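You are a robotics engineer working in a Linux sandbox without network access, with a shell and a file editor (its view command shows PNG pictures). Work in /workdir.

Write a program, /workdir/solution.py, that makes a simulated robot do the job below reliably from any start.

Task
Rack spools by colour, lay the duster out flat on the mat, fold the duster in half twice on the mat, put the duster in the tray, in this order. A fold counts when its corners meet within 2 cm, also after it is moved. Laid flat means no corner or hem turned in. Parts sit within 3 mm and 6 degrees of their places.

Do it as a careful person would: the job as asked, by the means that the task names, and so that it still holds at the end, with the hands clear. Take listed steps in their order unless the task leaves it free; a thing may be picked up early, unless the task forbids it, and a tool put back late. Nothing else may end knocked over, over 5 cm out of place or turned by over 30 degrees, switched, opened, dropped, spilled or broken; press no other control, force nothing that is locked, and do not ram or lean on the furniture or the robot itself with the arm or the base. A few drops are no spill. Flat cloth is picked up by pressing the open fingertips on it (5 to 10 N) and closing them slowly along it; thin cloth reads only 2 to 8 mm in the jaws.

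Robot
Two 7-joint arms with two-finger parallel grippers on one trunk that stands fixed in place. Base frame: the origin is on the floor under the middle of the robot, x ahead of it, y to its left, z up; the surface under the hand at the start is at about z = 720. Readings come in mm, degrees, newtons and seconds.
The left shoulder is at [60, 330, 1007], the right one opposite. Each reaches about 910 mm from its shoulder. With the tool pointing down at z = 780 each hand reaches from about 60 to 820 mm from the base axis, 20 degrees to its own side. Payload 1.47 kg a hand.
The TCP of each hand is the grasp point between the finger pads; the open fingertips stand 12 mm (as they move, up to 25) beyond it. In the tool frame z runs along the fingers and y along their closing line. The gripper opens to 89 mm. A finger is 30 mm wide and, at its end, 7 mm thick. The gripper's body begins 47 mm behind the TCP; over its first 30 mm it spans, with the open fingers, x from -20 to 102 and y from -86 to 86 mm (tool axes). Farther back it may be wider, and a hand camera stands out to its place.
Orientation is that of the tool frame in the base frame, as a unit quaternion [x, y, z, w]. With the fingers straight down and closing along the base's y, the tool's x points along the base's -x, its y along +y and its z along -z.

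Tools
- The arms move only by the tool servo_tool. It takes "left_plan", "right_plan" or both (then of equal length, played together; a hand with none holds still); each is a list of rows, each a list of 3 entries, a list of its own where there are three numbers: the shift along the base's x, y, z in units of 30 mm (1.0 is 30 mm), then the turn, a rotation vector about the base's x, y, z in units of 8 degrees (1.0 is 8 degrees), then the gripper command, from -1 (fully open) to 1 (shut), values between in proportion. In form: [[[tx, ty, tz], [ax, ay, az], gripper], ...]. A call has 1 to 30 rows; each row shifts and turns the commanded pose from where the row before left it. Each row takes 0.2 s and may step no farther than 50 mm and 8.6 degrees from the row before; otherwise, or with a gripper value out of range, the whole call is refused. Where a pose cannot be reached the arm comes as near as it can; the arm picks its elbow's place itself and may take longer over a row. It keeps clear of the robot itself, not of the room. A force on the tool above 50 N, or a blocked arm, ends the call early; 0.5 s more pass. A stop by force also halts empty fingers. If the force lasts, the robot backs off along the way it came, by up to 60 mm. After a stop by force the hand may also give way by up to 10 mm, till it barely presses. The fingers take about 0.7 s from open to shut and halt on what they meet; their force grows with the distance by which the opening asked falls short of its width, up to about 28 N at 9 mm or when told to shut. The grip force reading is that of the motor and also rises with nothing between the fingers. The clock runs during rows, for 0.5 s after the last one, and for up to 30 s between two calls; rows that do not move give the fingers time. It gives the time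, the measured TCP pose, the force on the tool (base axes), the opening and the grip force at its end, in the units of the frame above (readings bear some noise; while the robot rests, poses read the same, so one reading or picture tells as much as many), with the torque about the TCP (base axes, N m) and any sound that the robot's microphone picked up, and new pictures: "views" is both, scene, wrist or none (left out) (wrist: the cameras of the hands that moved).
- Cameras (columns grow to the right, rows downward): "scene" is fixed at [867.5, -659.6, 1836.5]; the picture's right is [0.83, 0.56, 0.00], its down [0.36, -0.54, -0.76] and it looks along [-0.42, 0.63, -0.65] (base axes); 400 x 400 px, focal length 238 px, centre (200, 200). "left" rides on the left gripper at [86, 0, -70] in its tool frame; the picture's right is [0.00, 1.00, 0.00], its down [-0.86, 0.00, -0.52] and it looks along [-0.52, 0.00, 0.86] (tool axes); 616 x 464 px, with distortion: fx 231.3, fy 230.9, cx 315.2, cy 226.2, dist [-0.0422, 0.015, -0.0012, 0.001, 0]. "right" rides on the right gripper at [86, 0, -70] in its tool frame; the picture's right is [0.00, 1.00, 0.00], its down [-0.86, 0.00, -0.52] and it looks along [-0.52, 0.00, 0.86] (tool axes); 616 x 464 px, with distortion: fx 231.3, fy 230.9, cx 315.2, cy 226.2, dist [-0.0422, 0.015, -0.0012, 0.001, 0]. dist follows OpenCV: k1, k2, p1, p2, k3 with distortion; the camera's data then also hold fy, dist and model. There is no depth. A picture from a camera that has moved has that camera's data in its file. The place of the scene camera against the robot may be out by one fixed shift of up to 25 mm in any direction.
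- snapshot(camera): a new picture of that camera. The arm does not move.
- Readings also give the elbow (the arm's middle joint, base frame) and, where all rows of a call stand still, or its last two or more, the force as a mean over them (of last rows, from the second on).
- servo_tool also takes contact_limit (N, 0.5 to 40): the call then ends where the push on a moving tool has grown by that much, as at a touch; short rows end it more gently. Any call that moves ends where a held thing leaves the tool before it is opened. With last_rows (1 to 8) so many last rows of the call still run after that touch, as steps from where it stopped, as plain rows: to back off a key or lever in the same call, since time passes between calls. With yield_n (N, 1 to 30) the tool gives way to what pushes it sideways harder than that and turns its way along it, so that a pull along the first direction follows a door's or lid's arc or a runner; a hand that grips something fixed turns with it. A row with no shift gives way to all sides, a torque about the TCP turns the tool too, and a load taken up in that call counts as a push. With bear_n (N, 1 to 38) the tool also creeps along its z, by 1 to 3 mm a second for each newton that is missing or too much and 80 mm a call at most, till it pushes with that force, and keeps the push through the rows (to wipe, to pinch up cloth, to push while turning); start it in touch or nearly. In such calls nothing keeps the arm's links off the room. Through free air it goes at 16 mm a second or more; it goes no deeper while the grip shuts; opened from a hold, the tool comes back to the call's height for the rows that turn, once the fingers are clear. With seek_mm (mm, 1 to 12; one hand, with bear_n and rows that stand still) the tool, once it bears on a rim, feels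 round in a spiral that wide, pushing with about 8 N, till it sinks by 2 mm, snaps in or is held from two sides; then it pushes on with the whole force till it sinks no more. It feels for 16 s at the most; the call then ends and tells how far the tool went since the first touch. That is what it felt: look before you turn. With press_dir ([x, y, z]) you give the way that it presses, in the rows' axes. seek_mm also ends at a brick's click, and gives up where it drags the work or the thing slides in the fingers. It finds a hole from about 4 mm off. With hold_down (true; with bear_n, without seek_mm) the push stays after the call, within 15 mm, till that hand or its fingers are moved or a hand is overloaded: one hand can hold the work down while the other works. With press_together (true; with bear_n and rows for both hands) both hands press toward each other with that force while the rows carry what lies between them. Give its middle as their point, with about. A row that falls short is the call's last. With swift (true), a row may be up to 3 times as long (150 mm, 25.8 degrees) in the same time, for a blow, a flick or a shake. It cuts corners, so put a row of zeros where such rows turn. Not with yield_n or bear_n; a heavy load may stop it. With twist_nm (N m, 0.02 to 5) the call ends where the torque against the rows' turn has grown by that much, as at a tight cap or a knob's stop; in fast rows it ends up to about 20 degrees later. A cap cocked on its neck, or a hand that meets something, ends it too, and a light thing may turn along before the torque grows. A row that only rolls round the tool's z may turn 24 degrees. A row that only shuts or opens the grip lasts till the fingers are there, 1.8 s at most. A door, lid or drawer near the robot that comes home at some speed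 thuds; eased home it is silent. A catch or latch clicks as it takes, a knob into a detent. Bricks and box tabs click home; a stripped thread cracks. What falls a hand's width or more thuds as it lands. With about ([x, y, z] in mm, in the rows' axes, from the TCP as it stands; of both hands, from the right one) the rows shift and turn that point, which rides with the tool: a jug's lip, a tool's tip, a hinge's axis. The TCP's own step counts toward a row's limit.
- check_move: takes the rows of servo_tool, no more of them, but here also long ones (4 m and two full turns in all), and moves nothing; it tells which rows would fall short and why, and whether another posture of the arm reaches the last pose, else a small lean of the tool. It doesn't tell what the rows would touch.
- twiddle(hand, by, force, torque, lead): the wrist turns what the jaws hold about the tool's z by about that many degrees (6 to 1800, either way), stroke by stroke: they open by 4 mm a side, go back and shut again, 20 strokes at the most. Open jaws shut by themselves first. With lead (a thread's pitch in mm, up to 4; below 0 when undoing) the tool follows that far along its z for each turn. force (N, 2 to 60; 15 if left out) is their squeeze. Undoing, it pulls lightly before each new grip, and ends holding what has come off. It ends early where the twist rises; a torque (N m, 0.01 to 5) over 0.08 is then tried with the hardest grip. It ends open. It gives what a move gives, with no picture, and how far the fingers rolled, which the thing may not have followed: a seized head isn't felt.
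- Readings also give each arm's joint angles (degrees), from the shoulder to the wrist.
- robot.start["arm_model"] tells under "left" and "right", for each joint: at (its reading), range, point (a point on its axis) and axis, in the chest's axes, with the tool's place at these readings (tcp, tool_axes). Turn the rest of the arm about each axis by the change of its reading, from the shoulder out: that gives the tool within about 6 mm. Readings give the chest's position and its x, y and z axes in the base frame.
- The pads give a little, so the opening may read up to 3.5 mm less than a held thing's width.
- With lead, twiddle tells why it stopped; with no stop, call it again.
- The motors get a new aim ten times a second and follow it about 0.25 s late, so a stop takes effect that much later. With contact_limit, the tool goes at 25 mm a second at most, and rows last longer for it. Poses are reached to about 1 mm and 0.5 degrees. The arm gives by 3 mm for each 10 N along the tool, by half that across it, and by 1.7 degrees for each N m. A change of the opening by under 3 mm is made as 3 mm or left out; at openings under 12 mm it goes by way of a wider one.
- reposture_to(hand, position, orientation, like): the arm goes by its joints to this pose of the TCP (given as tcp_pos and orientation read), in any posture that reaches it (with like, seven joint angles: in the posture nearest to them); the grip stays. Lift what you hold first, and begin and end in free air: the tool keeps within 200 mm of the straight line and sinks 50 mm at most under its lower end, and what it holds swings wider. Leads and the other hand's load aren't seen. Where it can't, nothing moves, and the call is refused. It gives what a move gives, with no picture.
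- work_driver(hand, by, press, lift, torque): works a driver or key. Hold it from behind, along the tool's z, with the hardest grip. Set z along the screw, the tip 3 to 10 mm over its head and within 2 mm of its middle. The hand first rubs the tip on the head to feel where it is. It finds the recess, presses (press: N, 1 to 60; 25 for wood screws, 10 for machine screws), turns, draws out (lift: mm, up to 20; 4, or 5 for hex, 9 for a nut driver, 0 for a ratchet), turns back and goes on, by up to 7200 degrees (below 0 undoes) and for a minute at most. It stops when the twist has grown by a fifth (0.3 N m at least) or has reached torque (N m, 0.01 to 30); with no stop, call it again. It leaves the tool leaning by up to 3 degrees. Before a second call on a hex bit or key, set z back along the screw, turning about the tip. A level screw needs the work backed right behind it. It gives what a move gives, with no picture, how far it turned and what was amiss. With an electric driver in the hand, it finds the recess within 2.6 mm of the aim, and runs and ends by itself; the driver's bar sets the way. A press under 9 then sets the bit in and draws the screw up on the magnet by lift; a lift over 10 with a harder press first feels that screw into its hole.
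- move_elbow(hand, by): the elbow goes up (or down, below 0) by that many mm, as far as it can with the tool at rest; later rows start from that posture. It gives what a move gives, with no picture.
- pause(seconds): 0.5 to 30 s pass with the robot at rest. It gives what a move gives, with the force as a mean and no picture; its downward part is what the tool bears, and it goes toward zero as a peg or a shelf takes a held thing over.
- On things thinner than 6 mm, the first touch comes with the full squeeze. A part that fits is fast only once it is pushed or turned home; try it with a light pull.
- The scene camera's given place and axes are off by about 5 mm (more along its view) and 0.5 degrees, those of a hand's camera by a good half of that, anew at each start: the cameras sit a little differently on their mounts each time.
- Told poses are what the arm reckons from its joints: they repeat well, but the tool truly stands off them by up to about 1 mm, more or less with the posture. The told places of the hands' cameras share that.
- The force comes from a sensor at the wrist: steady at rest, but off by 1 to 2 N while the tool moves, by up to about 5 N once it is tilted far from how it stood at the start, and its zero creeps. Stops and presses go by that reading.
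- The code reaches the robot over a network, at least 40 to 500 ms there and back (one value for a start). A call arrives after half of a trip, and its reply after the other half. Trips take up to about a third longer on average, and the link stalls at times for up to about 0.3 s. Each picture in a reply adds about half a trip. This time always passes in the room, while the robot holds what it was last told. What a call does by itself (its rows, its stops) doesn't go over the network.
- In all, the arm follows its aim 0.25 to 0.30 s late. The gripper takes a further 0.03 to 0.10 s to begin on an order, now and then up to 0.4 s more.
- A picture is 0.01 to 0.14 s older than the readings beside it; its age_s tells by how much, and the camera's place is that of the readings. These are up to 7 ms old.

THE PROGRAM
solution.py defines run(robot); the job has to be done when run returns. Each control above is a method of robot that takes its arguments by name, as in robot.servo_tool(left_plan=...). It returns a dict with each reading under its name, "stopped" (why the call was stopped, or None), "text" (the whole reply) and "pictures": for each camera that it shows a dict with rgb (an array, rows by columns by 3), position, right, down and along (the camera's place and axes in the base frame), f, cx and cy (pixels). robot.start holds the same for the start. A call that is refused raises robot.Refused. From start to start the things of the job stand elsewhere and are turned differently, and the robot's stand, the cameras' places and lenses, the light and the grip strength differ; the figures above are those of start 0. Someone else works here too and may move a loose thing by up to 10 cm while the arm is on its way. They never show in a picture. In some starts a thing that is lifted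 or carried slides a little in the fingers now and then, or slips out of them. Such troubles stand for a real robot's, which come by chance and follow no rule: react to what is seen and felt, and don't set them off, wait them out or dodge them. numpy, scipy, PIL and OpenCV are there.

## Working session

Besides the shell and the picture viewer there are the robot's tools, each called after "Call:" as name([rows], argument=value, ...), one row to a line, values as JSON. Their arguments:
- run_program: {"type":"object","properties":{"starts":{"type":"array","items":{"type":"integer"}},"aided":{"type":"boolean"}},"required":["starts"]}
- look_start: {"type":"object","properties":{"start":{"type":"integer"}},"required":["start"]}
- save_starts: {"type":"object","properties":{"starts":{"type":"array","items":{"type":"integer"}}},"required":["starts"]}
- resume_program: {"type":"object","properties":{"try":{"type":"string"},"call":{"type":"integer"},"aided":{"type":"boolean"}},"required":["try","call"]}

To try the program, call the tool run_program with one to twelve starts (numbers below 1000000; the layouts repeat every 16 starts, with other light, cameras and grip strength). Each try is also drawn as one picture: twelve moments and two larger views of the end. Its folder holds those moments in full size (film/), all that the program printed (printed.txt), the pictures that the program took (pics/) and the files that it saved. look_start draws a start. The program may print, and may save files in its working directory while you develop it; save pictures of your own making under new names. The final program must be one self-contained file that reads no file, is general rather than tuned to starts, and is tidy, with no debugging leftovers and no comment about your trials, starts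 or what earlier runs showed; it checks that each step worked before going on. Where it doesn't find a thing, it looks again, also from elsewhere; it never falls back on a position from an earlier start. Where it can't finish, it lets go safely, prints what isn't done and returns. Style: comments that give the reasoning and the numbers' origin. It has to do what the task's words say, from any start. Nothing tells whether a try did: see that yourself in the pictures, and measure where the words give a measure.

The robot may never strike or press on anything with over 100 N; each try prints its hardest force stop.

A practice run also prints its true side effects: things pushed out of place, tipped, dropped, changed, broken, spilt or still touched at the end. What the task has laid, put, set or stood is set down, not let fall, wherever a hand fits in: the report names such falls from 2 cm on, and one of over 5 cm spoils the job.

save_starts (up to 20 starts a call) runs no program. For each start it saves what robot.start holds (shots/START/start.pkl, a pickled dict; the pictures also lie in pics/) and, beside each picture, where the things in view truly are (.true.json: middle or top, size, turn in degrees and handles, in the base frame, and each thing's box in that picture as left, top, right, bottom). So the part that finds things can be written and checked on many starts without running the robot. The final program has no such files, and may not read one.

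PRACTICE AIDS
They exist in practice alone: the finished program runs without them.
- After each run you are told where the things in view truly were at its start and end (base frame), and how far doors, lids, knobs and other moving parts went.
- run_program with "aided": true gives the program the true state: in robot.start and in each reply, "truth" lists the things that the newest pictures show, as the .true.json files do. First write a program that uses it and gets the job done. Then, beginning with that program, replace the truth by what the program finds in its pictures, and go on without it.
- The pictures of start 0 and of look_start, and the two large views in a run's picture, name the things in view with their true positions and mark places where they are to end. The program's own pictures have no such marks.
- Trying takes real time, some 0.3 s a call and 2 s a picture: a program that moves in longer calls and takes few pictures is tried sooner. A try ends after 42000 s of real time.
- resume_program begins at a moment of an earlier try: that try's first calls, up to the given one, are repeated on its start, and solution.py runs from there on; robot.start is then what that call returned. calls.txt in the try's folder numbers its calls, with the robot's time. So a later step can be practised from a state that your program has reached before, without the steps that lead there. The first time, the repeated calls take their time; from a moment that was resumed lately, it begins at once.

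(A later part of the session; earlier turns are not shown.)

```bash
cd /workdir && cat src/d_spool.py
```

```text
# ---------------------------------------------------------------- The spools

SPOOL_R, SPOOL_H = 23.2, 52.0
# Each peg stands on a disc of its colour: the disc's radius and height, and the height of the peg's top.
DISC_R, DISC_Z, PEG_Z = 27.0, 738.5, 778.0
# How far below a spool's top the TCP goes; the pads then span the upper flange and the thread.
GRIP_DEPTH = 15.0


def ring(centre, radius, n=48):
    return np.asarray(centre, float) + level(np.multiply.outer(np.atleast_1d(radius), direction(np.arange(n) * 360 / n).T), 0)


def rim_pixels(view, centre, radius, span):
    """Pixels of the sharpest colour step on 48 spokes about a level circle."""
    r = radius + np.arange(-span - 1, span + 1.01, 0.25)
    rgb, clear = view.sample(ring(centre, r))
    step = cv2.blur(np.linalg.norm(rgb[8:].astype(float) - rgb[:-8], axis=2), (1, 5))
    weight = np.maximum(step - 0.6 * step.max(0), 0) * (abs(r[4:-4, None] - r[4:-4][step.argmax(0)]) < 2.5) + 1e-9
    at = r[4:-4] @ weight / weight.sum(0)
    return view.pixels(centre + (ring((0, 0, 0), 1)[0] * at[:, None])[clear.all(0) & (step.max(0) > 8)])


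def fit_circle(view, centre, radius, span=5.0):
    """A level circle near the guess: its centre, its radius and the share of its rim that was seen."""
    q, share = V(*centre[:2], radius), 0.0
    for reach in (span, 2.5):
        px = rim_pixels(view, V(*q[:2], centre[2]), q[2], reach)
        if len(px) < 16:
            return centre, radius, 0.0
        xy = view.on_plane(px, centre[2])[:, :2]
        fit = least_squares(lambda c: np.linalg.norm(xy - c[:2], axis=1) - c[2], q, loss="cauchy", f_scale=0.5)
        q, share = fit.x, np.sum(abs(fit.fun) < 1.0) / 48
    return V(*q[:2], centre[2]), q[2], share


def peaks(score, least, apart):
    top = (score >= cv2.dilate(score, np.ones((apart, apart)))) & (score > least)
    return sorted(np.argwhere(top)[:, ::-1], key=lambda c: -score[c[1], c[0]])


def colour_at(view, pts):
    rgb, clear = view.sample(np.reshape(pts, (1, -1, 3)))
    return np.median(rgb[clear], axis=0) if clear.sum() >= 6 else None


def find_flanges(view, centre, half, z):
    """Spool tops near level z: an even, pale ring round a dark bore. Gives each one's centre and radius as drawn on that level."""
    plan = Plan(centre, half, z, 1.5)
    rgb, clear = plan.draw(view)
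    pale = rgb.min(2).astype(np.float32) + 1
    r = np.hypot(*np.mgrid[-12:13, -12:13]) * plan.scale
    face, bore = (((r > a) & (r < b)) / np.sum((r > a) & (r < b)) for a, b in ((9, 18), (-1, 3.5)))
    mean = cv2.filter2D(pale, -1, face)
    spread = np.sqrt(np.maximum(cv2.filter2D(pale * pale, -1, face) - mean * mean, 0))
    score = (mean - cv2.filter2D(pale, -1, bore) - 2 * spread) / (mean + 20) * clear * (cv2.filter2D(rgb.max(2).astype(np.float32), -1, face) < 1.35 * mean)
    found = []
    for cell in peaks(score, 0.3, 15)[:12]:
        c, radius, share = fit_circle(view, V(*plan.mm(cell), z), SPOOL_R)
        if share > 0.5 and abs(radius - SPOOL_R) < 5 and norm(c[:2] - plan.mm(cell)) < 4:
            found.append((c, radius))
    return found


def find_discs(view, centre, half):
    """The rack's free pegs: round patches with wood about them. Gives each one's centre and colour."""
    plan = Plan(centre, half, DISC_Z, 2.0)
    rgb, clear = plan.draw(view)
    soft = cv2.GaussianBlur(rgb.astype(np.float32), (0, 0), 0.7)
    score = 0
    for u in direction(np.arange(0, 360, 15)).T:
        inner, outer = (np.roll(soft, np.round(u * r / plan.scale).astype(int), (0, 1)) for r in (DISC_R - 4, DISC_R + 3))
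        score = score + np.minimum(np.linalg.norm(inner - outer, axis=2) / 35, 1) / 24
    found = []
    for cell in peaks(cv2.GaussianBlur(score * clear, (0, 0), 1.0), 0.6, 15)[:20]:
        c, radius, share = fit_circle(view, V(*plan.mm(cell), DISC_Z), DISC_R, 4)
        if share > 0.55 and abs(radius - DISC_R) < 1.5:
            wood, colour = colour_at(view, ring(c, DISC_R + 3)), colour_at(view, ring(c, (14, 21)))
            if wood is not None and blueness(wood) < blueness(np.median(rgb[clear], axis=0)) - 0.04:
                found.append((c, colour))
    return found


def thread_colour(view, top, others):
    """The colour of the thread on the side that faces the camera, where no flange hides it; None if too little shows."""
    facing = heading(view.eye[:2] - top[:2])
    pts = np.array([[*(top[:2] + 19 * direction(facing + a)), top[2] - d] for a in range(-40, 41, 10) for d in range(10, 45, 3)])
    seen = np.ones(len(pts), bool)
    for c, depths in [(top, (0,))] + [(c, (0, 15, 30)) for c in others if c is not top]:
        for z in c[2] - V(*depths):
            cross = pts + (view.eye - pts) * ((z - pts[:, 2]) / (view.eye[2] - pts[:, 2]))[:, None]
            seen &= (np.linalg.norm(cross[:, :2] - c[:2], axis=1) > SPOOL_R + 3) | (pts[:, 2] > z)
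    return colour_at(view, pts[seen]) if seen.sum() >= 18 else None


def find_lying(view, centre, half, z, step):
    """Spools on their side with the axis at level z: even thread between two pale rims. Gives score, centre and heading, best first."""
    soft = cv2.GaussianBlur(view.rgb, (0, 0), 0.7).astype(np.float32)
    layers = np.dstack([soft, cv2.dilate(soft.min(2), np.ones((2, 2)))])
    # Rows of three points over the top: the middle of each flange's rim, then the thread, which lies 2.5 mm deeper.
    model = np.array([[a, *(r * direction(up))] for a, r in ((-24.5, 22.5), (24.5, 22.5), (-17, 20), (-6, 20), (6, 20), (17, 20)) for up in (55, 90, 125)])
    plan = Plan(centre, half, z + 20, step)
    rgb, clear = plan.draw(view)
    wide = Plan(centre, 200, z, 10).draw(view)
    odd = clear & (np.linalg.norm(rgb - np.median(wide[0][wide[1]], axis=0), axis=2) > 20)
    if not odd.any():
        return []
    score, axis = np.zeros(odd.shape, np.float32), np.zeros(odd.shape)
    for turn in np.arange(0, 180, 4 * step):
        pts = level(plan.xy[odd][:30000], z)[:, None] + Rot.from_euler("z", turn, degrees=True).apply(model)
        got = cv2.remap(layers, view.pixels(pts).astype(np.float32), None, cv2.INTER_LINEAR)
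        rim, thread = got[:, :6, 3].reshape(-1, 2, 3).mean(2).min(1), got[:, 6:, :3]
        new = np.zeros_like(score)
        new.flat[np.flatnonzero(odd)[:30000]] = (rim - thread.min(2).mean(1) - 2 * thread.std(1).mean(1)) / (rim + 60)
        score, axis = np.maximum(score, new), np.where(new > score, turn, axis)
    found = []
    for c, r in peaks(score, 0.08, int(30 / step)):
        good = (np.linalg.norm(plan.xy - plan.xy[r, c], axis=2) < 14) & (score > 0.8 * score[r, c])
        found.append((score[r, c], V(*plan.xy[good].mean(0), z), heading(direction(2 * axis[good]).sum(1)) / 2))
    return found


def tone(rgb, white):
    """A colour as hue (a unit vector that shrinks to nothing for greys) and lightness, judged against a white of the same picture."""
    r, g, b = (np.asarray(rgb, float) + 12) / (np.asarray(white, float) + 12)
    hue = V(r - (g + b) / 2, 0.87 * (g - b)) / (r + g + b)
    return V(*(hue / max(norm(hue), 0.15)), (r + g + b) / 3)


def merge(items, within):
    """Groups (place, value) pairs that lie together: their mean place and the mean of the values that are known."""
    groups = []
    for place, value in items:
        near = [g for g in groups if norm(g[0][0] - place) < within]
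        (near[0] if near else groups.append([]) or groups[-1]).append((place, value))
    known = [[v for _, v in g if v is not None] for g in groups]
    return [(np.mean([p for p, _ in g], axis=0), np.mean(k, axis=0) if k else None) for g, k in zip(groups, known)]


def even_row(marks):
    """The evenly spaced straight row that most of these points lie on: its places from the near end on, or [] if there is none."""
    marks, best = np.reshape(marks, (-1, 3)), []
    for a, b in combinations(marks, 2):
        if 2 * DISC_R < norm(b - a) < 3 * DISC_R:
            start, step = a, (b - a) * np.sign(b[0] - a[0])
            for within in (14, 5, 4):
                k = np.round((marks - start) @ step / (step @ step))
                on = np.linalg.norm(marks - start - np.outer(k, step), axis=1) < within
                if len(set(k[on])) > 1:
                    step, start = np.polyfit(k[on], marks[on], 1)
            if len(set(k[on])) > max(len(best) - 1, 2) and np.ptp(k[on]) < len(set(k[on])) + 2:
                best = list(start + np.outer(np.arange(k[on].min(), k[on].max() + 1), step))
    return best


class Spools:
    """Puts each spool on the peg of its colour, with the right hand."""

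    def __init__(self, arms, mat):
        self.arms, self.mat = arms, V(*mat[:2])
        self.field = self.mat + V(55, -240), (275, 420)
        self.loose, self.racked, self.pegs, self.views, self.maybe = [], [], [], [], []
        self.home = None

    def survey(self, shift=(0, 0)):
        """Looks from both sides of the field, so that every spool shows its thread at least once."""
        self.views = [look_from(self.arms, {R: (*(self.mat + V(dx, dy) + shift), 1050, yaw)})[0] for dx, dy, yaw in ((-50, -280, -90), (40, -380, -270))]
        discs = [find_discs(view, *self.field) for view in self.views]
        # A top at the rack's height is 18 mm nearer and so looks 1.3 mm wider than one over the table.
        tops = [[view.on_plane(view.pixels(c), (DISC_Z if radius > SPOOL_R + 0.85 else self.floor(c, False)) + SPOOL_H)[0]
                 for c, radius in find_flanges(view, *self.field, TABLE_Z + SPOOL_H)] for view in self.views]
        row = even_row([c for seen in discs for c, _ in seen] + [c - V(0, 0, SPOOL_H) for c in sum(tops, []) if c[2] > DISC_Z + SPOOL_H - 5])
        if len(row) == len(self.pegs):
            self.pegs = [(c, colour) for c, (_, colour) in zip(row, self.pegs)]
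        elif len(row) > len(self.pegs) and not self.racked:
            self.pegs = [(c, None) for c in row]
        elif row:
            step = row[1] - row[0]
            self.pegs = [(row[0] + step * np.round((c - row[0]) @ step / (step @ step)), colour) for c, colour in self.pegs]
        spools, paints = [], []
        for view, seen, here in zip(self.views, discs, tops):
            seen = [(d, colour) for d, colour in seen if self.on_peg(d + V(0, 0, SPOOL_H))]
            # The white disc with its peg looks like a spool's top too.
            here = [c for c in here if self.on_peg(c) or all(norm(view.pixels(c) - view.pixels(d)) > 8 for d, _ in seen)]
            if here:
                white = np.median([colour_at(view, ring(c, (10, 16))) for c in here], axis=0)
                paints += [(c, tone(colour, white)) for c, colour in seen]
                spools += [(c, None if (colour := thread_colour(view, c, here)) is None else tone(colour, white)) for c in here]
        self.pegs = [(c, merge([(c, colour)] + paints, 12)[0][1] if colour is None else colour) for c, colour in self.pegs]
        spools = merge(spools, 12)
        self.racked = [c for c, _ in spools if self.on_peg(c)]
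        self.loose = [s for s in spools if not self.on_peg(s[0])]
        say(f"survey loose {len(self.loose)} racked {len(self.racked)} pegs {len(self.pegs)} row {len(row)}")  # dev

    def floor(self, p, rack=True):
        """The height of what a spool would rest on at this place."""
        if rack and any(norm(c[:2] - p[:2]) < 38 for c, _ in self.pegs):
            return DISC_Z
        return MAT_Z if max(abs(p[:2] - self.mat)) < MAT_HALF else TABLE_Z

    def on_peg(self, top):
        return any(norm(top - c - V(0, 0, SPOOL_H)) < 7 for c, _ in self.pegs)

    def free_pegs(self):
        return [p for p in self.pegs if not any(norm((c - p[0])[:2]) < 12 for c in self.racked)]

    def pairs(self):
        """Spools and pegs matched by colour. Thread is about 0.6 as light as the paint of its peg."""
        spools, pegs = ([t for t in things if t[1] is not None] for things in (self.loose, self.free_pegs()))
        cost = np.array([[norm(s[1] / [1, 1, 0.6] - p[1]) for p in pegs] for s in spools]).reshape(len(spools), len(pegs))
        return [(spools[i][0], pegs[j][0]) for i, j in zip(*linear_sum_assignment(cost)) if cost[i, j] < 0.6]

    def room(self, p, yaw, pitch, w=62):
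        """How far the open hand stays from the other things when its TCP is at p; below 0 if it touches one or can't get there."""
        lean = direction(yaw) * pitch
        wrist = p + attitude(yaw, lean).apply([0, 0, -150])
        camera = p + attitude(yaw, lean).apply([115, 0, -60])
        if yaw_room(R, yaw, p) < 15 or stretch_of(R, p, lean) > 632 or max(wrist[0] + 45, camera[0]) > self.mat[0] + 345:
            return -99.0
        fingers = [[x, (w / 2 + out) * s, z] for x in (-15, 0, 15) for s in (1, -1) for out, z in ((0, 22), (8, 22), (15, 0), (26, -25))]
        hand = p + attitude(yaw, lean).apply(fingers + [[x, y, -47] for x in (-20, 40, 102) for y in (-40, 0, 40)])
        things = [(c, SPOOL_R) for c in self.racked + [c for c, _ in self.loose] if norm((c - p)[:2]) > 20]
        things += [(c, 34) for c, _ in self.pegs] + [(V(*c[:2], PEG_Z), 4) for c, _ in self.pegs]
        return min([15.0] + [np.where(hand[:, 2] < c[2] + 3, np.linalg.norm(hand[:, :2] - c[:2], axis=1), 99).min() - r for c, r in things])

    def grasp(self, top, peg):
        """Room, yaw and pitch for taking a standing spool. The pitch stays as the hand turns, so it must suit the peg too."""
        pitches = [a for a in (0, -8, -16, -24, -32) if stretch_of(R, V(*peg[:2], 780), V(-a, 0)) < 630]
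        options = [(self.room(top - V(0, 0, GRIP_DEPTH), yaw, pitch), yaw, pitch) for pitch in pitches for yaw in np.arange(-360, 30, 15.0)]
        return max(options, key=lambda o: o[0] + o[2] / 4 - abs(o[1] + 180) / 60, default=(-99.0, 0, 0))

    def ease(self, top, peg):
        """Spools with room for the fingers and a free way to their peg go first, and among them those near the rack."""
        way = np.linspace(top[:2], peg[:2] - V(0, 72), 12)
        blocking = sum(np.linalg.norm(way - c[:2], axis=1).min() < 66 for c, _ in self.loose if c is not top)
        return min(self.grasp(top, peg)[0], 6) - 3 * blocking - 0.005 * abs(top[1] - peg[1])

    def holding(self):
        return self.arms.asked[R] == 0 and 38 < self.arms.gap(R) < 56

    def seize(self, p, yaw, pitch):
        """Comes straight down from above, feeling for anything in the way, and shuts."""
        arms = self.arms
        self.home = p, yaw, pitch
        arms.move({R: dict(p=V(*p[:2], max(p[2] + 50, 815)))})
        arms.move({R: dict(p=p)}, step=5, contact_limit=4)
        arms.move({R: dict(w=0)}, may_stop=True)
        if not self.holding():
            raise Trouble("the fingers did not close on the spool")
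        self.loose = [s for s in self.loose if norm((s[0] - p)[:2]) > 20]

    def carry(self, stops, yaw, lean):
        """Carries a spool 10 mm over the table, so that it stays standing if it slips, and higher only over things in the way."""
        path = [self.arms.pos(R)[:2]]
        for stop in stops:
            path += list(np.linspace(path[-1], stop[:2], 2 + int(norm(stop[:2] - path[-1]) / 20))[1:])
        # (top, how near the spool or the fingers come to touch it, room to leave). A spool can slide by 39 mm and still be held.
        things = [(c, 50, 41) for c in self.racked + [c for c, _ in self.loose]] + [(c, 66, 10) for c in self.racked + [c for c, _ in self.loose]]
        things += [(c, 62, 10) for c, _ in self.pegs] + [(V(*c[:2], PEG_Z), 40, 41) for c, _ in self.pegs]
        # While a spool is not accounted for it may lie anywhere.
        low = MAT_Z + 8 + 50 * (len(self.loose) + 1 < len(self.free_pegs()))
        foot = [max([low] + [c[2] + room for c, near, room in things if norm(c[:2] - xy) < near]) for xy in path]
        legs = [{R: dict(p=V(*xy, max(foot[max(i - 1, 0):i + 2]) + SPOOL_H - GRIP_DEPTH))} for i, xy in enumerate(path)]
        self.arms.move(legs[0], {R: dict(yaw=yaw, lean=lean)}, *legs[1:], rest([R]), step=40, turn=16, swift=True)
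        if not self.holding():
            raise Trouble("a spool slipped out")

    def take(self, top, peg):
        """Looks once more from just above the spool, since it may have been moved, and takes it. Gives the hand's pitch."""
        for _ in range(3):
            room, yaw, pitch = self.grasp(top, peg)
            if room < -8:
                raise Trouble("the hand can't get at a spool")
            self.arms.travel({R: dict(p=V(*top[:2], top[2] + 64), yaw=yaw, lean=direction(yaw) * pitch, w=62)}, rest([R], 2), views="wrist")
            seen = [c for c, radius in find_flanges(self.arms.view(R), top, 18, top[2]) if abs(radius - SPOOL_R) < 1.5]
            if not seen:
                break
            top, moved = seen[0], norm(seen[0] - top)
            say(f"take room {room:.0f} moved {moved:.1f} {top.round(1)}", [R])  # dev
            if moved < 8:
                self.seize(top - V(0, 0, GRIP_DEPTH), yaw, pitch)
                return pitch
        raise Trouble("a spool has gone from its place")

    def sight(self, peg):
        """The peg's place from 200 mm above it, unless a spool stands on its disc."""
        if any(norm((c - peg)[:2]) < DISC_R + SPOOL_R for c, _ in self.loose):
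            return peg
        view, = look_from(self.arms, {R: (peg[0] - 70, peg[1], 870, -180)})
        disc, _, share = fit_circle(view, peg, DISC_R)
        say(f"disc {(disc - peg).round(1)} share {share:.2f}")  # dev
        if share < 0.5 or norm(disc - peg) > 5:
            raise Trouble("a peg is not where it was")
        return disc

    def put(self, disc, pitch):
        """Comes to the peg from beside the rack, with the fingers closing across it, and lowers the spool until it stands."""
        arms = self.arms
        self.carry([disc + V(0, 72 * np.sign(arms.pos(R)[1] - disc[1]), 0), disc], -180, V(-pitch, 0))
        seat = disc + V(0, 0, SPOOL_H - GRIP_DEPTH)
        for second in (False, True):
            if second:
                arms.move(rest([R], 3), bear_n=8, seek_mm=5, press_dir=[0, 0, -1], may_stop=True)
            arms.move({R: dict(z=seat[2] - 8)}, step=5, contact_limit=6, may_stop=True)
            high = arms.pos(R)[2] - seat[2]
            say(f"down {(arms.pos(R) - seat).round(1)}")  # dev
            # On the peg's top it stops 40 mm high, and is then worth a search for the bore; higher, it has slid and is better taken anew.
            if not self.holding() or not -6 < high < 45:
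                break
            if high < 36:
                self.release()
                self.racked.append(disc + V(0, 0, SPOOL_H))
                return
        raise Trouble("a spool does not go on its peg")

    def set_down(self, p, yaw, pitch, tip_to=None):
        """Carries the spool to this pose, and lowers it until it rests."""
        self.carry([p], yaw, direction(yaw) * pitch)
        if tip_to is not None:
            self.arms.move({R: dict(z=self.arms.pos(R)[2] + 6)}, {R: dict(lean=direction(yaw) * tip_to)}, rest([R]))
        self.arms.move({R: dict(z=p[2] - 8)}, step=5, contact_limit=4, may_stop=True)
        self.release()

    def release(self):
        arms = self.arms
        arms.move({R: dict(w=min(max(arms.gap(R) + 16, 60), 70))}, may_stop=True)
        arms.move({R: dict(z=max(arms.pos(R)[2], 845))}, step=25, may_stop=True)

    def fallen(self):
        """A spool that lies on its side: whatever looks like one in the survey is checked from straight above."""
        standing = [c - V(0, 0, d) for c in self.racked + [c for c, _ in self.loose] for d in (0, 26, 52)]
        maybe = [(score, c) for view in self.views for score, c, _ in find_lying(view, *self.field, TABLE_Z + 22.5, 3.0)
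                 if all(norm(view.pixels(c) - view.pixels(s)) > 12 for s in standing)]
        log("maybe", [(round(float(s), 2), c[:2].round().tolist()) for s, c in maybe])  # dev
        self.maybe = [c for c, score in sorted(merge([(c, score) for score, c in maybe], 25), key=lambda m: -m[1])[:5]]
        for c in self.maybe:
            for _ in range(2):
                yaw = azimuth(R, c) - 180
                view, = look_from(self.arms, {R: (*(c[:2] + 70 * direction(yaw)), 890, yaw)})
                found = find_lying(view, c, 30, self.floor(c) + 22.5, 1.0)
                log("close", c.round(), [(round(float(s), 2), p.round(1).tolist(), round(a)) for s, p, a in found[:2]])  # dev
                if not found or found[0][0] < 0.15:
                    break
                if norm((found[0][1] - c)[:2]) < 12:
                    return found[0][1:]
                c = found[0][1]
        return None

    def stand_up(self, centre, axis):
        """Takes a lying spool and stands it on a free place, or just lays it there if only a grip by its ends finds room.

        With the camera side down the hand may lean 20 degrees before it meets the table, with it up 68; the two make a quarter turn.
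        """
        p = centre + V(0, 0, 10)
        options = [(self.room(p, yaw, pitch, w) - cost, yaw, pitch, w, along) for along, pitch, w, cost in ((0, 20, 62, 0), (0, 0, 62, 9), (90, 0, 70, 9))
                   for yaw in wind(R, axis + along + V(0, 180), p)]
        _, yaw, pitch, w, along = max(options)
        say(f"stand {[round(o[0]) for o in options]}")  # dev
        if self.room(p, yaw, pitch, w) < -8:
            raise Trouble("the hand can't get at a fallen spool")
        self.arms.travel({R: dict(p=V(*p[:2], 850), yaw=yaw, lean=direction(yaw) * pitch, w=w)})
        self.seize(p, yaw, pitch)
        # Places on the spool's own side of the rack; the one with the most room for the spool and the wrist behind it is taken.
        side = np.sign(p[1] - self.pegs[0][0][1])
        spots = [V(x, self.pegs[0][0][1] + side * dy, TABLE_Z + 28) for x in (500, 600) for dy in (150, 250)]
        others = [c for c in self.maybe + [c for c, _ in self.loose] if norm((c - p)[:2]) > 30]
        spot = max(spots, key=lambda s: min([120] + [norm(c[:2] - s[:2] + V(back, 0)) for c in others for back in (0, 80, 160)]))
        self.set_down(spot, along - 180, pitch, -68 if pitch else None)

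    def rack_all(self):
        """True once a survey shows a spool on every peg. Each round of trouble starts from a new survey, from a new place."""
        fruitless = 0
        for attempt in range(16):
            try:
                self.survey(direction(137 * attempt) * 45 * (attempt > 1))
                pairs = self.pairs()
                if self.pegs and not self.free_pegs() and not self.loose:
                    return True
                # A fallen spool goes first, as it could lie in the way of the others.
                if len(self.loose) < len(self.free_pegs()) and (lying := self.fallen()):
                    self.stand_up(*lying)
                    continue
                if not pairs and (fruitless := fruitless + 1) > 3:
                    break
                while pairs:
                    top, peg = pairs.pop(max(range(len(pairs)), key=lambda i: self.ease(*pairs[i])))
                    disc = self.sight(peg)
                    self.put(disc, self.take(top, disc))
            except SETBACKS as trouble:
                say("trouble " + str(trouble), [R])  # dev
                print("Looking at the spools again:", trouble)
                self.clear_hand()
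        return False

    def clear_hand(self):
        """After trouble: a spool that is still held goes back to where it came from."""
        with suppress(Trouble):
            if self.holding():
                self.set_down(*self.home)
        with suppress(Trouble):
            self.release()
```

```bash
cd /workdir && sed -n 1,370p src/e_cloth.py
```

```text
# ---------------------------------------------------------------- The duster

# Its hems, long and short, as the cameras see them when it lies flat. The diagonal is then 400.
HEMS = np.array([291.0, 273.0])
DIAGONAL = 400.0
# Readings of the shut jaws: below the first they are empty, the second is two layers, beyond the third they are still closing.
EMPTY, TWO_LAYERS, WAD = 0.8, 1.75, 14.0

# Shut fingertips go from start to end. They land moving along slant, and afterwards iron the spot that lies skim from the end.
Stroke = namedtuple("Stroke", "start end yaw slant skim", defaults=(V(0, 0), V(0, 0)))


class ClothHands:
    """Looking at cloth, and pinching, carrying, stroking and letting go of it. Heights are those of the fingertips over the mat."""

    def __init__(self, arms, mat):
        self.arms, self.mat, self.tray = arms, V(*mat[:2]), None

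    def rise(self, *hands):
        """Brings low hands up to where their fingertips pass over the racked spools."""
        arms = self.arms
        low = [h for h in hands if arms.pos(h)[2] < 825]
        if low:
            arms.move({h: dict(z=835, lean=lean_for(h, V(*arms.pos(h)[:2], 835), base=arms.yaw_lean(h)[1], limit=638)) for h in low})

    def park(self, h):
        """Takes a hand out to its own side, leaving the mat to the other."""
        self.rise(h)
        p = V(self.mat[0] - 120, SIDE[h] * max(SIDE[h] * self.mat[1] + 400, 250), 1000)
        self.arms.travel({h: dict(p=p, yaw=90 * SIDE[h], lean=(0, 0), w=OPEN)})
        self.arms.tidy(h)

    def survey(self):
        """The outline from four places over the mat: enough for each corner to be seen at two slants."""
        self.rise(L, R)
        views = []
        for x, z, yaw in ((-55, 1070, 25), (60, 1020, 155)):
            views += look_from(self.arms, {h: (*(self.mat + V(x, 26 + 155 * SIDE[h])), z, yaw * SIDE[h]) for h in HANDS})
        return Outline(views, self.mat)

    def glance(self, h):
        """The outline as one hand sees it while the other keeps hold."""
        self.rise(h)
        return Outline(look_from(self.arms, {h: (*(self.mat + V(-70, 70 * SIDE[h])), 1030, 0)}), self.mat)

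    def search(self):
        """Finds the tray and the duster anywhere on the bench. Gives the outline from straight above, from as near as shows it whole."""
        self.park(R)
        self.rise(L)
        try:
            self.tray = find_tray(self.arms, self.mat)
        except Trouble:
            # The duster may lie over a tray that was seen before. It is looked for again before anything goes into it.
            if self.tray is None:
                raise
        for place in ((-60, 180), (-60, -50), (-60, 400), (80, 120)):
            with suppress(Trouble):
                o = Outline([look_down(self.arms, self.mat + place, 1100)], self.mat, TABLE_Z + 2)
                for back, z in ((0, 930), (40, 1030), (80, 1110))[int(o.area > 30000):]:
                    o = Outline([look_down(self.arms, o.centre - V(0, back), z)], self.mat, TABLE_Z + 2)
                    if o.whole:
                        break
                say_cloth("found", o)  # dev
                return o
        raise Trouble("the duster is not in sight")

    def pinch_aim(self, h, xy, z, yaw, w):
        """Both fingertips must bear, so the hand leans only square to their closing line: to reach, or to lift its camera off the rack."""
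        lean = lean_for(h, V(*xy, 750), along=direction(yaw), limit=634)
        leans = [lean - direction(yaw) * more for more in (0, 10, 20)]
        return tips_at(xy, z, yaw, next((a for a in leans if self.arms.room(**tips_at(xy, MAT_Z, yaw, a, w)) > 8), lean), w)

    def can_pinch(self, h, xy, yaw, w):
        """Within reach, with room for the hand and no finger on the tray's rim, which lies 105 to 113 from the tray's middle."""
        aim = self.pinch_aim(h, xy, MAT_Z, yaw, w)
        pads = [xy + direction(yaw) * a + direction(yaw + 90) * b for a in (-15, 15) for b in (-w / 2 - 8, 0, w / 2 + 8)]
        fingers = from_tray(self.tray, pads)
        return (yaw_room(h, yaw, xy) > 5 and -40 < aim["lean"] @ direction(yaw) < 19 and (fingers.max() < 102 or fingers.min() > 118)
                and self.arms.room(**aim) > 3 and all(stretch_of(h, aim["p"] + V(0, 0, up), aim["lean"]) < 644 for up in (0, 60)))

    def pinch_yaw(self, h, xy, best, w, slack=24):
        """The yaw nearest to the best one at which the hand can pinch here; None if there is none."""
        yaws = (wind(h, best + off, xy) for off in sorted(range(-slack, slack + 1, 12), key=abs))
        return next((yaw for yaw in yaws if self.can_pinch(h, xy, yaw, w)), None)

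    def nip(self, spots, w):
        """spots: hand -> (xy, yaw). Presses the open fingertips on the cloth with 7 N and shuts them slowly. Gives the hands that missed."""
        arms = self.arms

        def aims(height):
            return {h: self.pinch_aim(h, xy, MAT_Z + height, yaw, w) for h, (xy, yaw) in spots.items()}

        if any(arms.pos(h)[2] > 800 for h in spots):
            arms.travel(aims(85))
        else:
            arms.move({h: dict(d=V(0, 0, 15)) for h in spots}, {h: dict(w=w) for h in spots}, may_stop=True)
        arms.move(aims(26))
        arms.move(aims(2), step=5, contact_limit=12, may_stop=True)
        for _ in range(3):
            arms.move(rest(spots, 3), bear_n=7)
            arms.move(rest(spots), {h: dict(w=min(arms.asked[h], 18)) for h in spots} | {"rows": 3}, {h: dict(w=0) for h in spots},
                      bear_n=7, may_stop=True)
            if all(arms.gap(h) < WAD for h in spots):
                break
        say(f"pinch w{w}", spots)  # dev
        return [h for h in spots if arms.asked[h] > 0 or not TWO_LAYERS < arms.gap(h) < WAD]

    def pinch(self, h, xy, best_yaw, w, onward, slack=24):
        """After a miss, tries again a little farther on and wider. Gives the yaw."""
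        for k in range(3):
            spot, wide = xy + onward * k, min(w + 5 * k, 84)
            yaw = self.pinch_yaw(h, spot, best_yaw, wide, slack)
            if yaw is None:
                raise Trouble("the hand can't get at the duster")
            if not self.nip({h: (spot, yaw)}, wide):
                return yaw
        raise Trouble("the fingers found no cloth")

    def carry(self, *legs, **options):
        """A move after which the shut hands must still hold cloth."""
        hands = [h for h in HANDS if any(h in leg for leg in legs) and self.arms.asked[h] == 0]
        self.arms.move(*legs, **options)
        if any(self.arms.gap(h) < EMPTY for h in hands):
            raise Trouble("the duster slipped")

    @staticmethod
    def hold_at(h, xy, height, yaw, w=0, swing=0):
        """The aim for the fingertips at this height, leaning only as far as the reach needs, also for a swing that is to follow."""
        return tips_at(xy, MAT_Z + height, yaw, lean_for(h, V(*xy + swing, MAT_Z + height + 26)), w)

    def tauten(self, most, back, force=2.5):
        """Draws the hands apart, to the given span at most, until the cloth pulls; then gives some slack again. Gives the taut span.

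        2.5 N is just above the error of a moving force sensor; at about 5 N the cloth starts to slide in the jaws.
        """
        arms = self.arms
        between = (arms.tips(L) - arms.tips(R)) * [1, 1, 0]
        u, more = unit(between), max(most - norm(between), 20)
        self.carry({h: dict(d=u * SIDE[h] * more / 2) for h in HANDS} | {"step": 2.5}, contact_limit=force, may_stop=True)
        say("taut", HANDS)  # dev
        self.carry({h: dict(d=-u * SIDE[h] * back / 2) for h in HANDS})
        return norm((arms.tips(L) - arms.tips(R))[:2]) + back

    def shake(self, hands, *ways):
        """Shakes out the folds that lock each other in the hanging cloth: quick jerks, then swings at its own pace of 0.8 s."""
        jerks, swings = (70, -140, 140, -140, 140, -140, 70), (70, -70, -70, 70) * 3
        steps = [way * s for way in ways for s in jerks] + [ways[0] * s for s in swings]
        self.carry(*[{h: dict(d=V(*d, 0)) for h in hands} for d in steps], step=149, swift=True)
        self.carry(rest(hands, 8))

    def dip(self, h, more):
        """How far the lower fingertip of a leaning hand sinks as the jaws open by this much more."""
        return more / 2 * abs(self.arms.rot(h).as_matrix()[2, 1])

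    def let_go(self, *hands):
        self.arms.move({h: dict(w=40, d=V(0, 0, self.dip(h, 40))) for h in hands} | {"rows": 3}, rest(hands),
                       {h: dict(d=V(0, 0, 40 * (self.arms.pos(h)[2] < 900))) for h in hands} | {"step": 15}, may_stop=True)
        self.rise(*hands)

    def unpinch(self, *hands):
        """Opens the fingers while they press down, so that they draw the pinched ridge flat again. They get 4.5 shorter as they open."""
        self.arms.move(rest(hands, 3), bear_n=5)
        self.arms.move(*[{h: dict(w=w, d=V(0, 0, self.dip(h, more) - 2.25)) for h in hands} | {"rows": rows}
                         for w, more, rows in ((36, 36, 4), (50, 14, 3))], may_stop=True)
        say("unpinch", HANDS)  # dev
        self.arms.move({h: dict(d=V(0, 0, 90)) for h in hands}, may_stop=True)

    def slide_off(self, h, way, below=0):
        """Lets go of a crease and slides off it, so that the fingers take no cloth up with them."""
        xy, yaw = self.arms.tips(h)[:2], self.arms.yaw_lean(h)[0]
        path = (0, 14), (16, 14), (23, 9), (27, 4), (27, 4), (27, 88)
        self.arms.move({h: dict(w=30)}, rest([h]), *[{h: self.hold_at(h, xy + way * run, below + height, yaw, 30)} for run, height in path],
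                       step=12, may_stop=True)

    def drag(self, strokes):
        """strokes: hand -> Stroke. Shut fingertips press with 3 N and take the top layer along; they slip once it is taut."""
        arms = self.arms

        def aim(h, height):
            s = strokes[h]
            farthest = max((s.start - s.slant * 25, s.end + s.skim), key=lambda q: norm(q - SHOULDER[h][:2]))
            lean = lean_for(h, V(*farthest, 750), limit=630)
            # A leaning finger bears with one edge, up to half its width from its middle.
            edge = direction(s.yaw) * np.clip(2 * lean @ direction(s.yaw), -13, 13)
            return tips_at(s.start + edge - s.slant * min(height, 25), MAT_Z + height, s.yaw, lean, 0)

        arms.travel({h: aim(h, 90) for h in strokes})
        arms.move({h: aim(h, 25) for h in strokes})
        arms.move({h: aim(h, 2) for h in strokes}, step=5, contact_limit=12, may_stop=True)
        arms.move(rest(strokes, 3), bear_n=3)
        arms.move({h: dict(d=V(*(s.end - s.start), 0)) for h, s in strokes.items()}, step=5, bear_n=3, contact_limit=15, may_stop=True)
        say("drag", strokes)  # dev
        if any(norm(s.skim) for s in strokes.values()):
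            arms.move({h: dict(d=V(0, 0, 4)) for h in strokes}, rest(strokes), {h: dict(d=V(*s.skim, 0)) for h, s in strokes.items()},
                      rest(strokes), {h: dict(d=V(0, 0, -3)) for h in strokes}, step=5, may_stop=True)
            arms.move(rest(strokes, 4), bear_n=7)
        arms.move({h: dict(d=V(0, 0, 90)) for h in strokes})

    def press(self, h, xy, yaw, w, slide=(0, 0)):
        """Sets the fingertips on the cloth, where they go on pressing until the hand rises. Does nothing where they find no room."""
        if self.can_pinch(h, xy, yaw, w):
            self.arms.travel({h: self.pinch_aim(h, xy, MAT_Z + 85, yaw, w)})
            self.arms.move({h: self.pinch_aim(h, xy, MAT_Z + 10, yaw, w)}, step=10)
            self.arms.move(rest([h], 8), {h: dict(d=V(*slide, 0))}, step=2, bear_n=6, hold_down=True)

    def put_aside(self):
        """After trouble: lowers what the hands still hold onto the mat, lets go, and takes both hands out of the way."""
        arms = self.arms
        high = [h for h in HANDS if arms.asked[h] == 0 and arms.gap(h) > EMPTY and arms.tips(h)[2] > MAT_Z + 25]
        busy = [h for h in HANDS if arms.pos(h)[2] < 825 or arms.asked[h] == 0]
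        with suppress(Trouble):
            if high:
                arms.move({h: self.hold_at(h, self.mat + V(-50, 20 + 120 * SIDE[h]), 15, arms.yaw_lean(h)[0]) for h in high},
                          step=20, may_stop=True)
        with suppress(Trouble):
            if busy:
                self.let_go(*busy)
        arms.withdraw()
        # Either hand may stand in the other's way, so the first gets a second turn.
        for h in (L, R, L):
            with suppress(Trouble):
                self.park(h)


def laying_arc(length):
    """(run, height) points that lay a hanging length down so that its end trails and nothing piles up: a quarter circle, drawn out."""
    return [(length * (np.sin(a) + 0.06 * a), 5 + length * np.cos(a) * (1 - 0.25 * np.sin(2 * a))) for a in np.radians(range(0, 91, 15))]


class Lie:
    """How an open duster's outline differs from that of the flat rectangle at its place on the mat."""

    def __init__(self, o, mat):
        (self.frame, self.gaps, self.dents), self.tips = o.frame(), o.tips()
        self.lifts, self.angles = V(*map(o.lift, self.tips)), V(*[o.wedge(tip, 16)[1] for tip in self.tips])
        q = self.frame
        sides = np.linalg.norm(q - np.roll(q, -1, 0), axis=1)
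        self.hems = HEMS if sides[0] + sides[2] > sides[1] + sides[3] else HEMS[::-1]
        self.lack = np.tile(self.hems, 2) - sides
        skew = abs(norm(q[2] - q[0]) - norm(q[3] - q[1]))
        # The worst flaw, in mm by which a hem is out of place. Blur rounds a true corner by 2, and a tip may curl up by 7 without harm.
        self.fault = max(self.dents.max(), self.gaps.max() - 2, self.lack.max() / 2, self.lifts.max() - 7, skew / 2.4)

        # Its place is toward the mat's left side, which leaves the right hand room beside the rack.
        self.home = mat + V(0, 160 - self.hems[1] / 2) + SQUARE * (self.hems / 2 + 2)
        self.off = self.home.mean(0) - o.centre
        self.on_mat = abs(q - mat).max() < MAT_HALF - 2 and q[:, 1].min() > mat[1] - 150

        # The rectangle's turn that fits the tips best.
        model = SQUARE * self.hems
        along = unit(V(np.sum(model * self.tips), np.sum(model[:, ::-1] * (-1, 1) * self.tips)))
        self.axes = np.array([along, perp(along)])

        # Close up a square corner measures 100 to 115 degrees; the end of a fold measures 135 or more.
        nearly = o.area > 0.92 * HEMS.prod()
        self.standing = list(np.flatnonzero(nearly & (self.lifts + self.gaps / 2 > 12) & (self.lifts > 7) & (self.gaps < 20)))
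        self.blunt = list(np.flatnonzero((self.gaps > 12) & (self.angles > (118 if nearly else 150))))

    def inward(self, i):
        return -unit(SQUARE[i] @ self.axes)

    def stretch(self):
        """The outward shifts that take the tips to the rectangle's corners, and 4 beyond for what the fingers slip."""
        reached = SQUARE * ((self.tips - self.tips.mean(0)) @ self.axes.T)
        return (np.maximum(self.hems / 2 + 4 - reached, 0) * SQUARE) @ self.axes


class Flattener(ClothHands):
    """Gets the duster from any heap to lying flat on the mat.

    Hung by one corner, its lowest point is the opposite corner. Held by those two it hangs as a triangle, whose apex is a third
    corner. Held by two neighbouring corners it hangs open and is laid down; strokes at the corners then take out what is left.
    Corners are numbered as in SQUARE. Heaps and triangles are laid a little left of the mat's middle, away from the rack.
    """

    def __init__(self, arms, mat):
        super().__init__(arms, mat)
        self.folded = False
        self.worth_relaying = False
        # The cloth is stiffer along one diagonal. That one belongs from far right to near left: the near left corner ends up
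        # inside the second fold, where a limp one would tuck in.
        self.stiff_way_round = True

    def corner_yaw(self, tip, inward):
        """The left hand's yaw for a pinch that closes across this corner; None if it can't get there."""
        return self.pinch_yaw(L, tip + inward * 21, heading(inward), 50)

    def take_tip(self, h, tip, inward):
        """A square corner is 42 wide at 21 from its tip, so there both fingertips just stand on it."""
        self.pinch(h, tip + inward * 21, heading(inward), 40, inward * 6)

    def take_across(self, o, tip):
        """The left hand pinches the limp corner next to the right hand's. It buckles across its diagonal, so the fingers close along it."""
        diagonal = heading(tip - self.arms.tips(R)[:2]) + 138
        self.pinch(L, tip + o.wedge(tip)[0] * 29, diagonal - 90, 48, direction(diagonal) * 4)

    def draw_out(self, tip, inward):
        """Slides a corner clear of the heap, if there is room, so that the pinch takes no other layer with it. Gives the corner anew."""
        end = tip - inward * 45
        if from_tray(self.tray, end) < 135 or not all(end - self.mat > (-215, -160)) or end[0] > self.mat[0] + 200:
            return tip, inward
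        self.drag({L: Stroke(tip + inward * 14, end, self.corner_yaw(tip, inward))})
        o = Outline([look_down(self.arms, tip, 930)], self.mat, TABLE_Z + 2)
        tip = o.sharpen(max(o.rim, key=lambda c: -c @ inward - 0.3 * norm(c - end)))
        return tip, o.wedge(tip, 26)[0]

    def take_hold(self, o):
        """The left hand takes a corner or, where none lies free or the duster is folded, the top layer. True if it is a corner."""
        def cost(c):
            limp = o.area > 0.6 * HEMS.prod() and ((c - o.centre).prod() > 0) == self.stiff_way_round
            return 100 * limp + 500 * (self.corner_yaw(c, o.wedge(c, 26)[0]) is None)

        tip, inward = o.best_corner(cost)
        say(f"corner {tip.round()} out {heading(-inward):.0f}")  # dev
        if not self.folded and self.corner_yaw(tip, inward) is not None:
            self.take_tip(L, *self.draw_out(tip, inward))
            return True
        tip = o.corners()[0]
        inward = unit(o.centre - tip)
        self.pinch(L, tip + inward * 50 if self.folded else o.centre, heading(inward), 56, inward * 8, 180)
        self.folded = False
        return False

    def trail(self):
        """Hangs the duster from the left hand and trails it over the mat. Gives the far tip, which then is a corner, and the way in."""
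        arms, mat = self.arms, self.mat
        hang = V(470, mat[1] + 20)
        self.carry({L: dict(d=V(0, 0, 48)), "step": 20}, {L: self.hold_at(L, arms.tips(L)[:2] * 0.6 + hang * 0.4, 300, arms.yaw_lean(L)[0])},
                   {L: self.hold_at(L, hang, DIAGONAL + 30, 270, swing=V(70, -70))})
        self.shake([L], V(1, 0), V(0, 1))
        start = mat + V(-70, -100)
        self.carry(*[{L: self.hold_at(L, start + V(0, run), height, 270)} for run, height in [(0, DIAGONAL)] + laying_arc(350)], step=30)
        o, held = self.glance(R), arms.tips(L)[:2]
        say_cloth("trail", o)  # dev
        tip = max(o.polygon, key=lambda c: norm(c - held) - 0.3 * max(o.wedge(c, 25)[1], 100))
        say(f"tip {tip.round()} angle {o.wedge(tip)[1]:.0f} length {norm(tip - held):.0f}")  # dev
        return tip, o.wedge(tip)[0]

    def lay_triangle(self, least):
        """Draws the two held corners apart. If they span this much they are opposite ones, and the duster is laid down apex away."""
        arms, mat = self.arms, self.mat
        span = norm((arms.tips(L) - arms.tips(R))[:2]) + 10

        def both(x, height, swing=0):
            return {h: self.hold_at(h, mat + V(x, 35 + SIDE[h] * (span - 25) / 2), height, 270 if h == L else -90, swing=swing) for h in HANDS}

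        self.carry({h: dict(d=V(0, -SIDE[h] * 7, 40)) for h in HANDS} | {"step": 20}, both(min(520 - mat[0], 0), 250, V(60, 0)), step=30)
        most, force = DIAGONAL, 2.5
        for _ in range(2):
            span = self.tauten(most, 25, force)
            say(f"span {span:.0f}")  # dev
            self.shake(HANDS, V(1, 0))
            if span > least:
                # Limp corners crumple into the pinch and so span less.
                self.stiff_way_round = span > DIAGONAL - 17
                far = min(80, 680 - mat[0])
                self.carry(both(far + 40, 260), *[both(far - run, height) for run, height in laying_arc(DIAGONAL / 2 - 5)], step=30)
                return True
            # A corner that is merely wrapped a little yields to a harder pull, kept too short to draw it out of the jaws.
            if span > least - 16:
                most, force = span + 17, 5
        return False

    def double(self, o):
        """Works from grip to grip until the duster lies as a triangle, with the right hand still on its right corner."""
        tries, swapped = 2 * self.take_hold(o), False
        # The pinches take up about 20 of the diagonal; a creased duster never gets there, so less is asked each time.
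        least = DIAGONAL - 22
```

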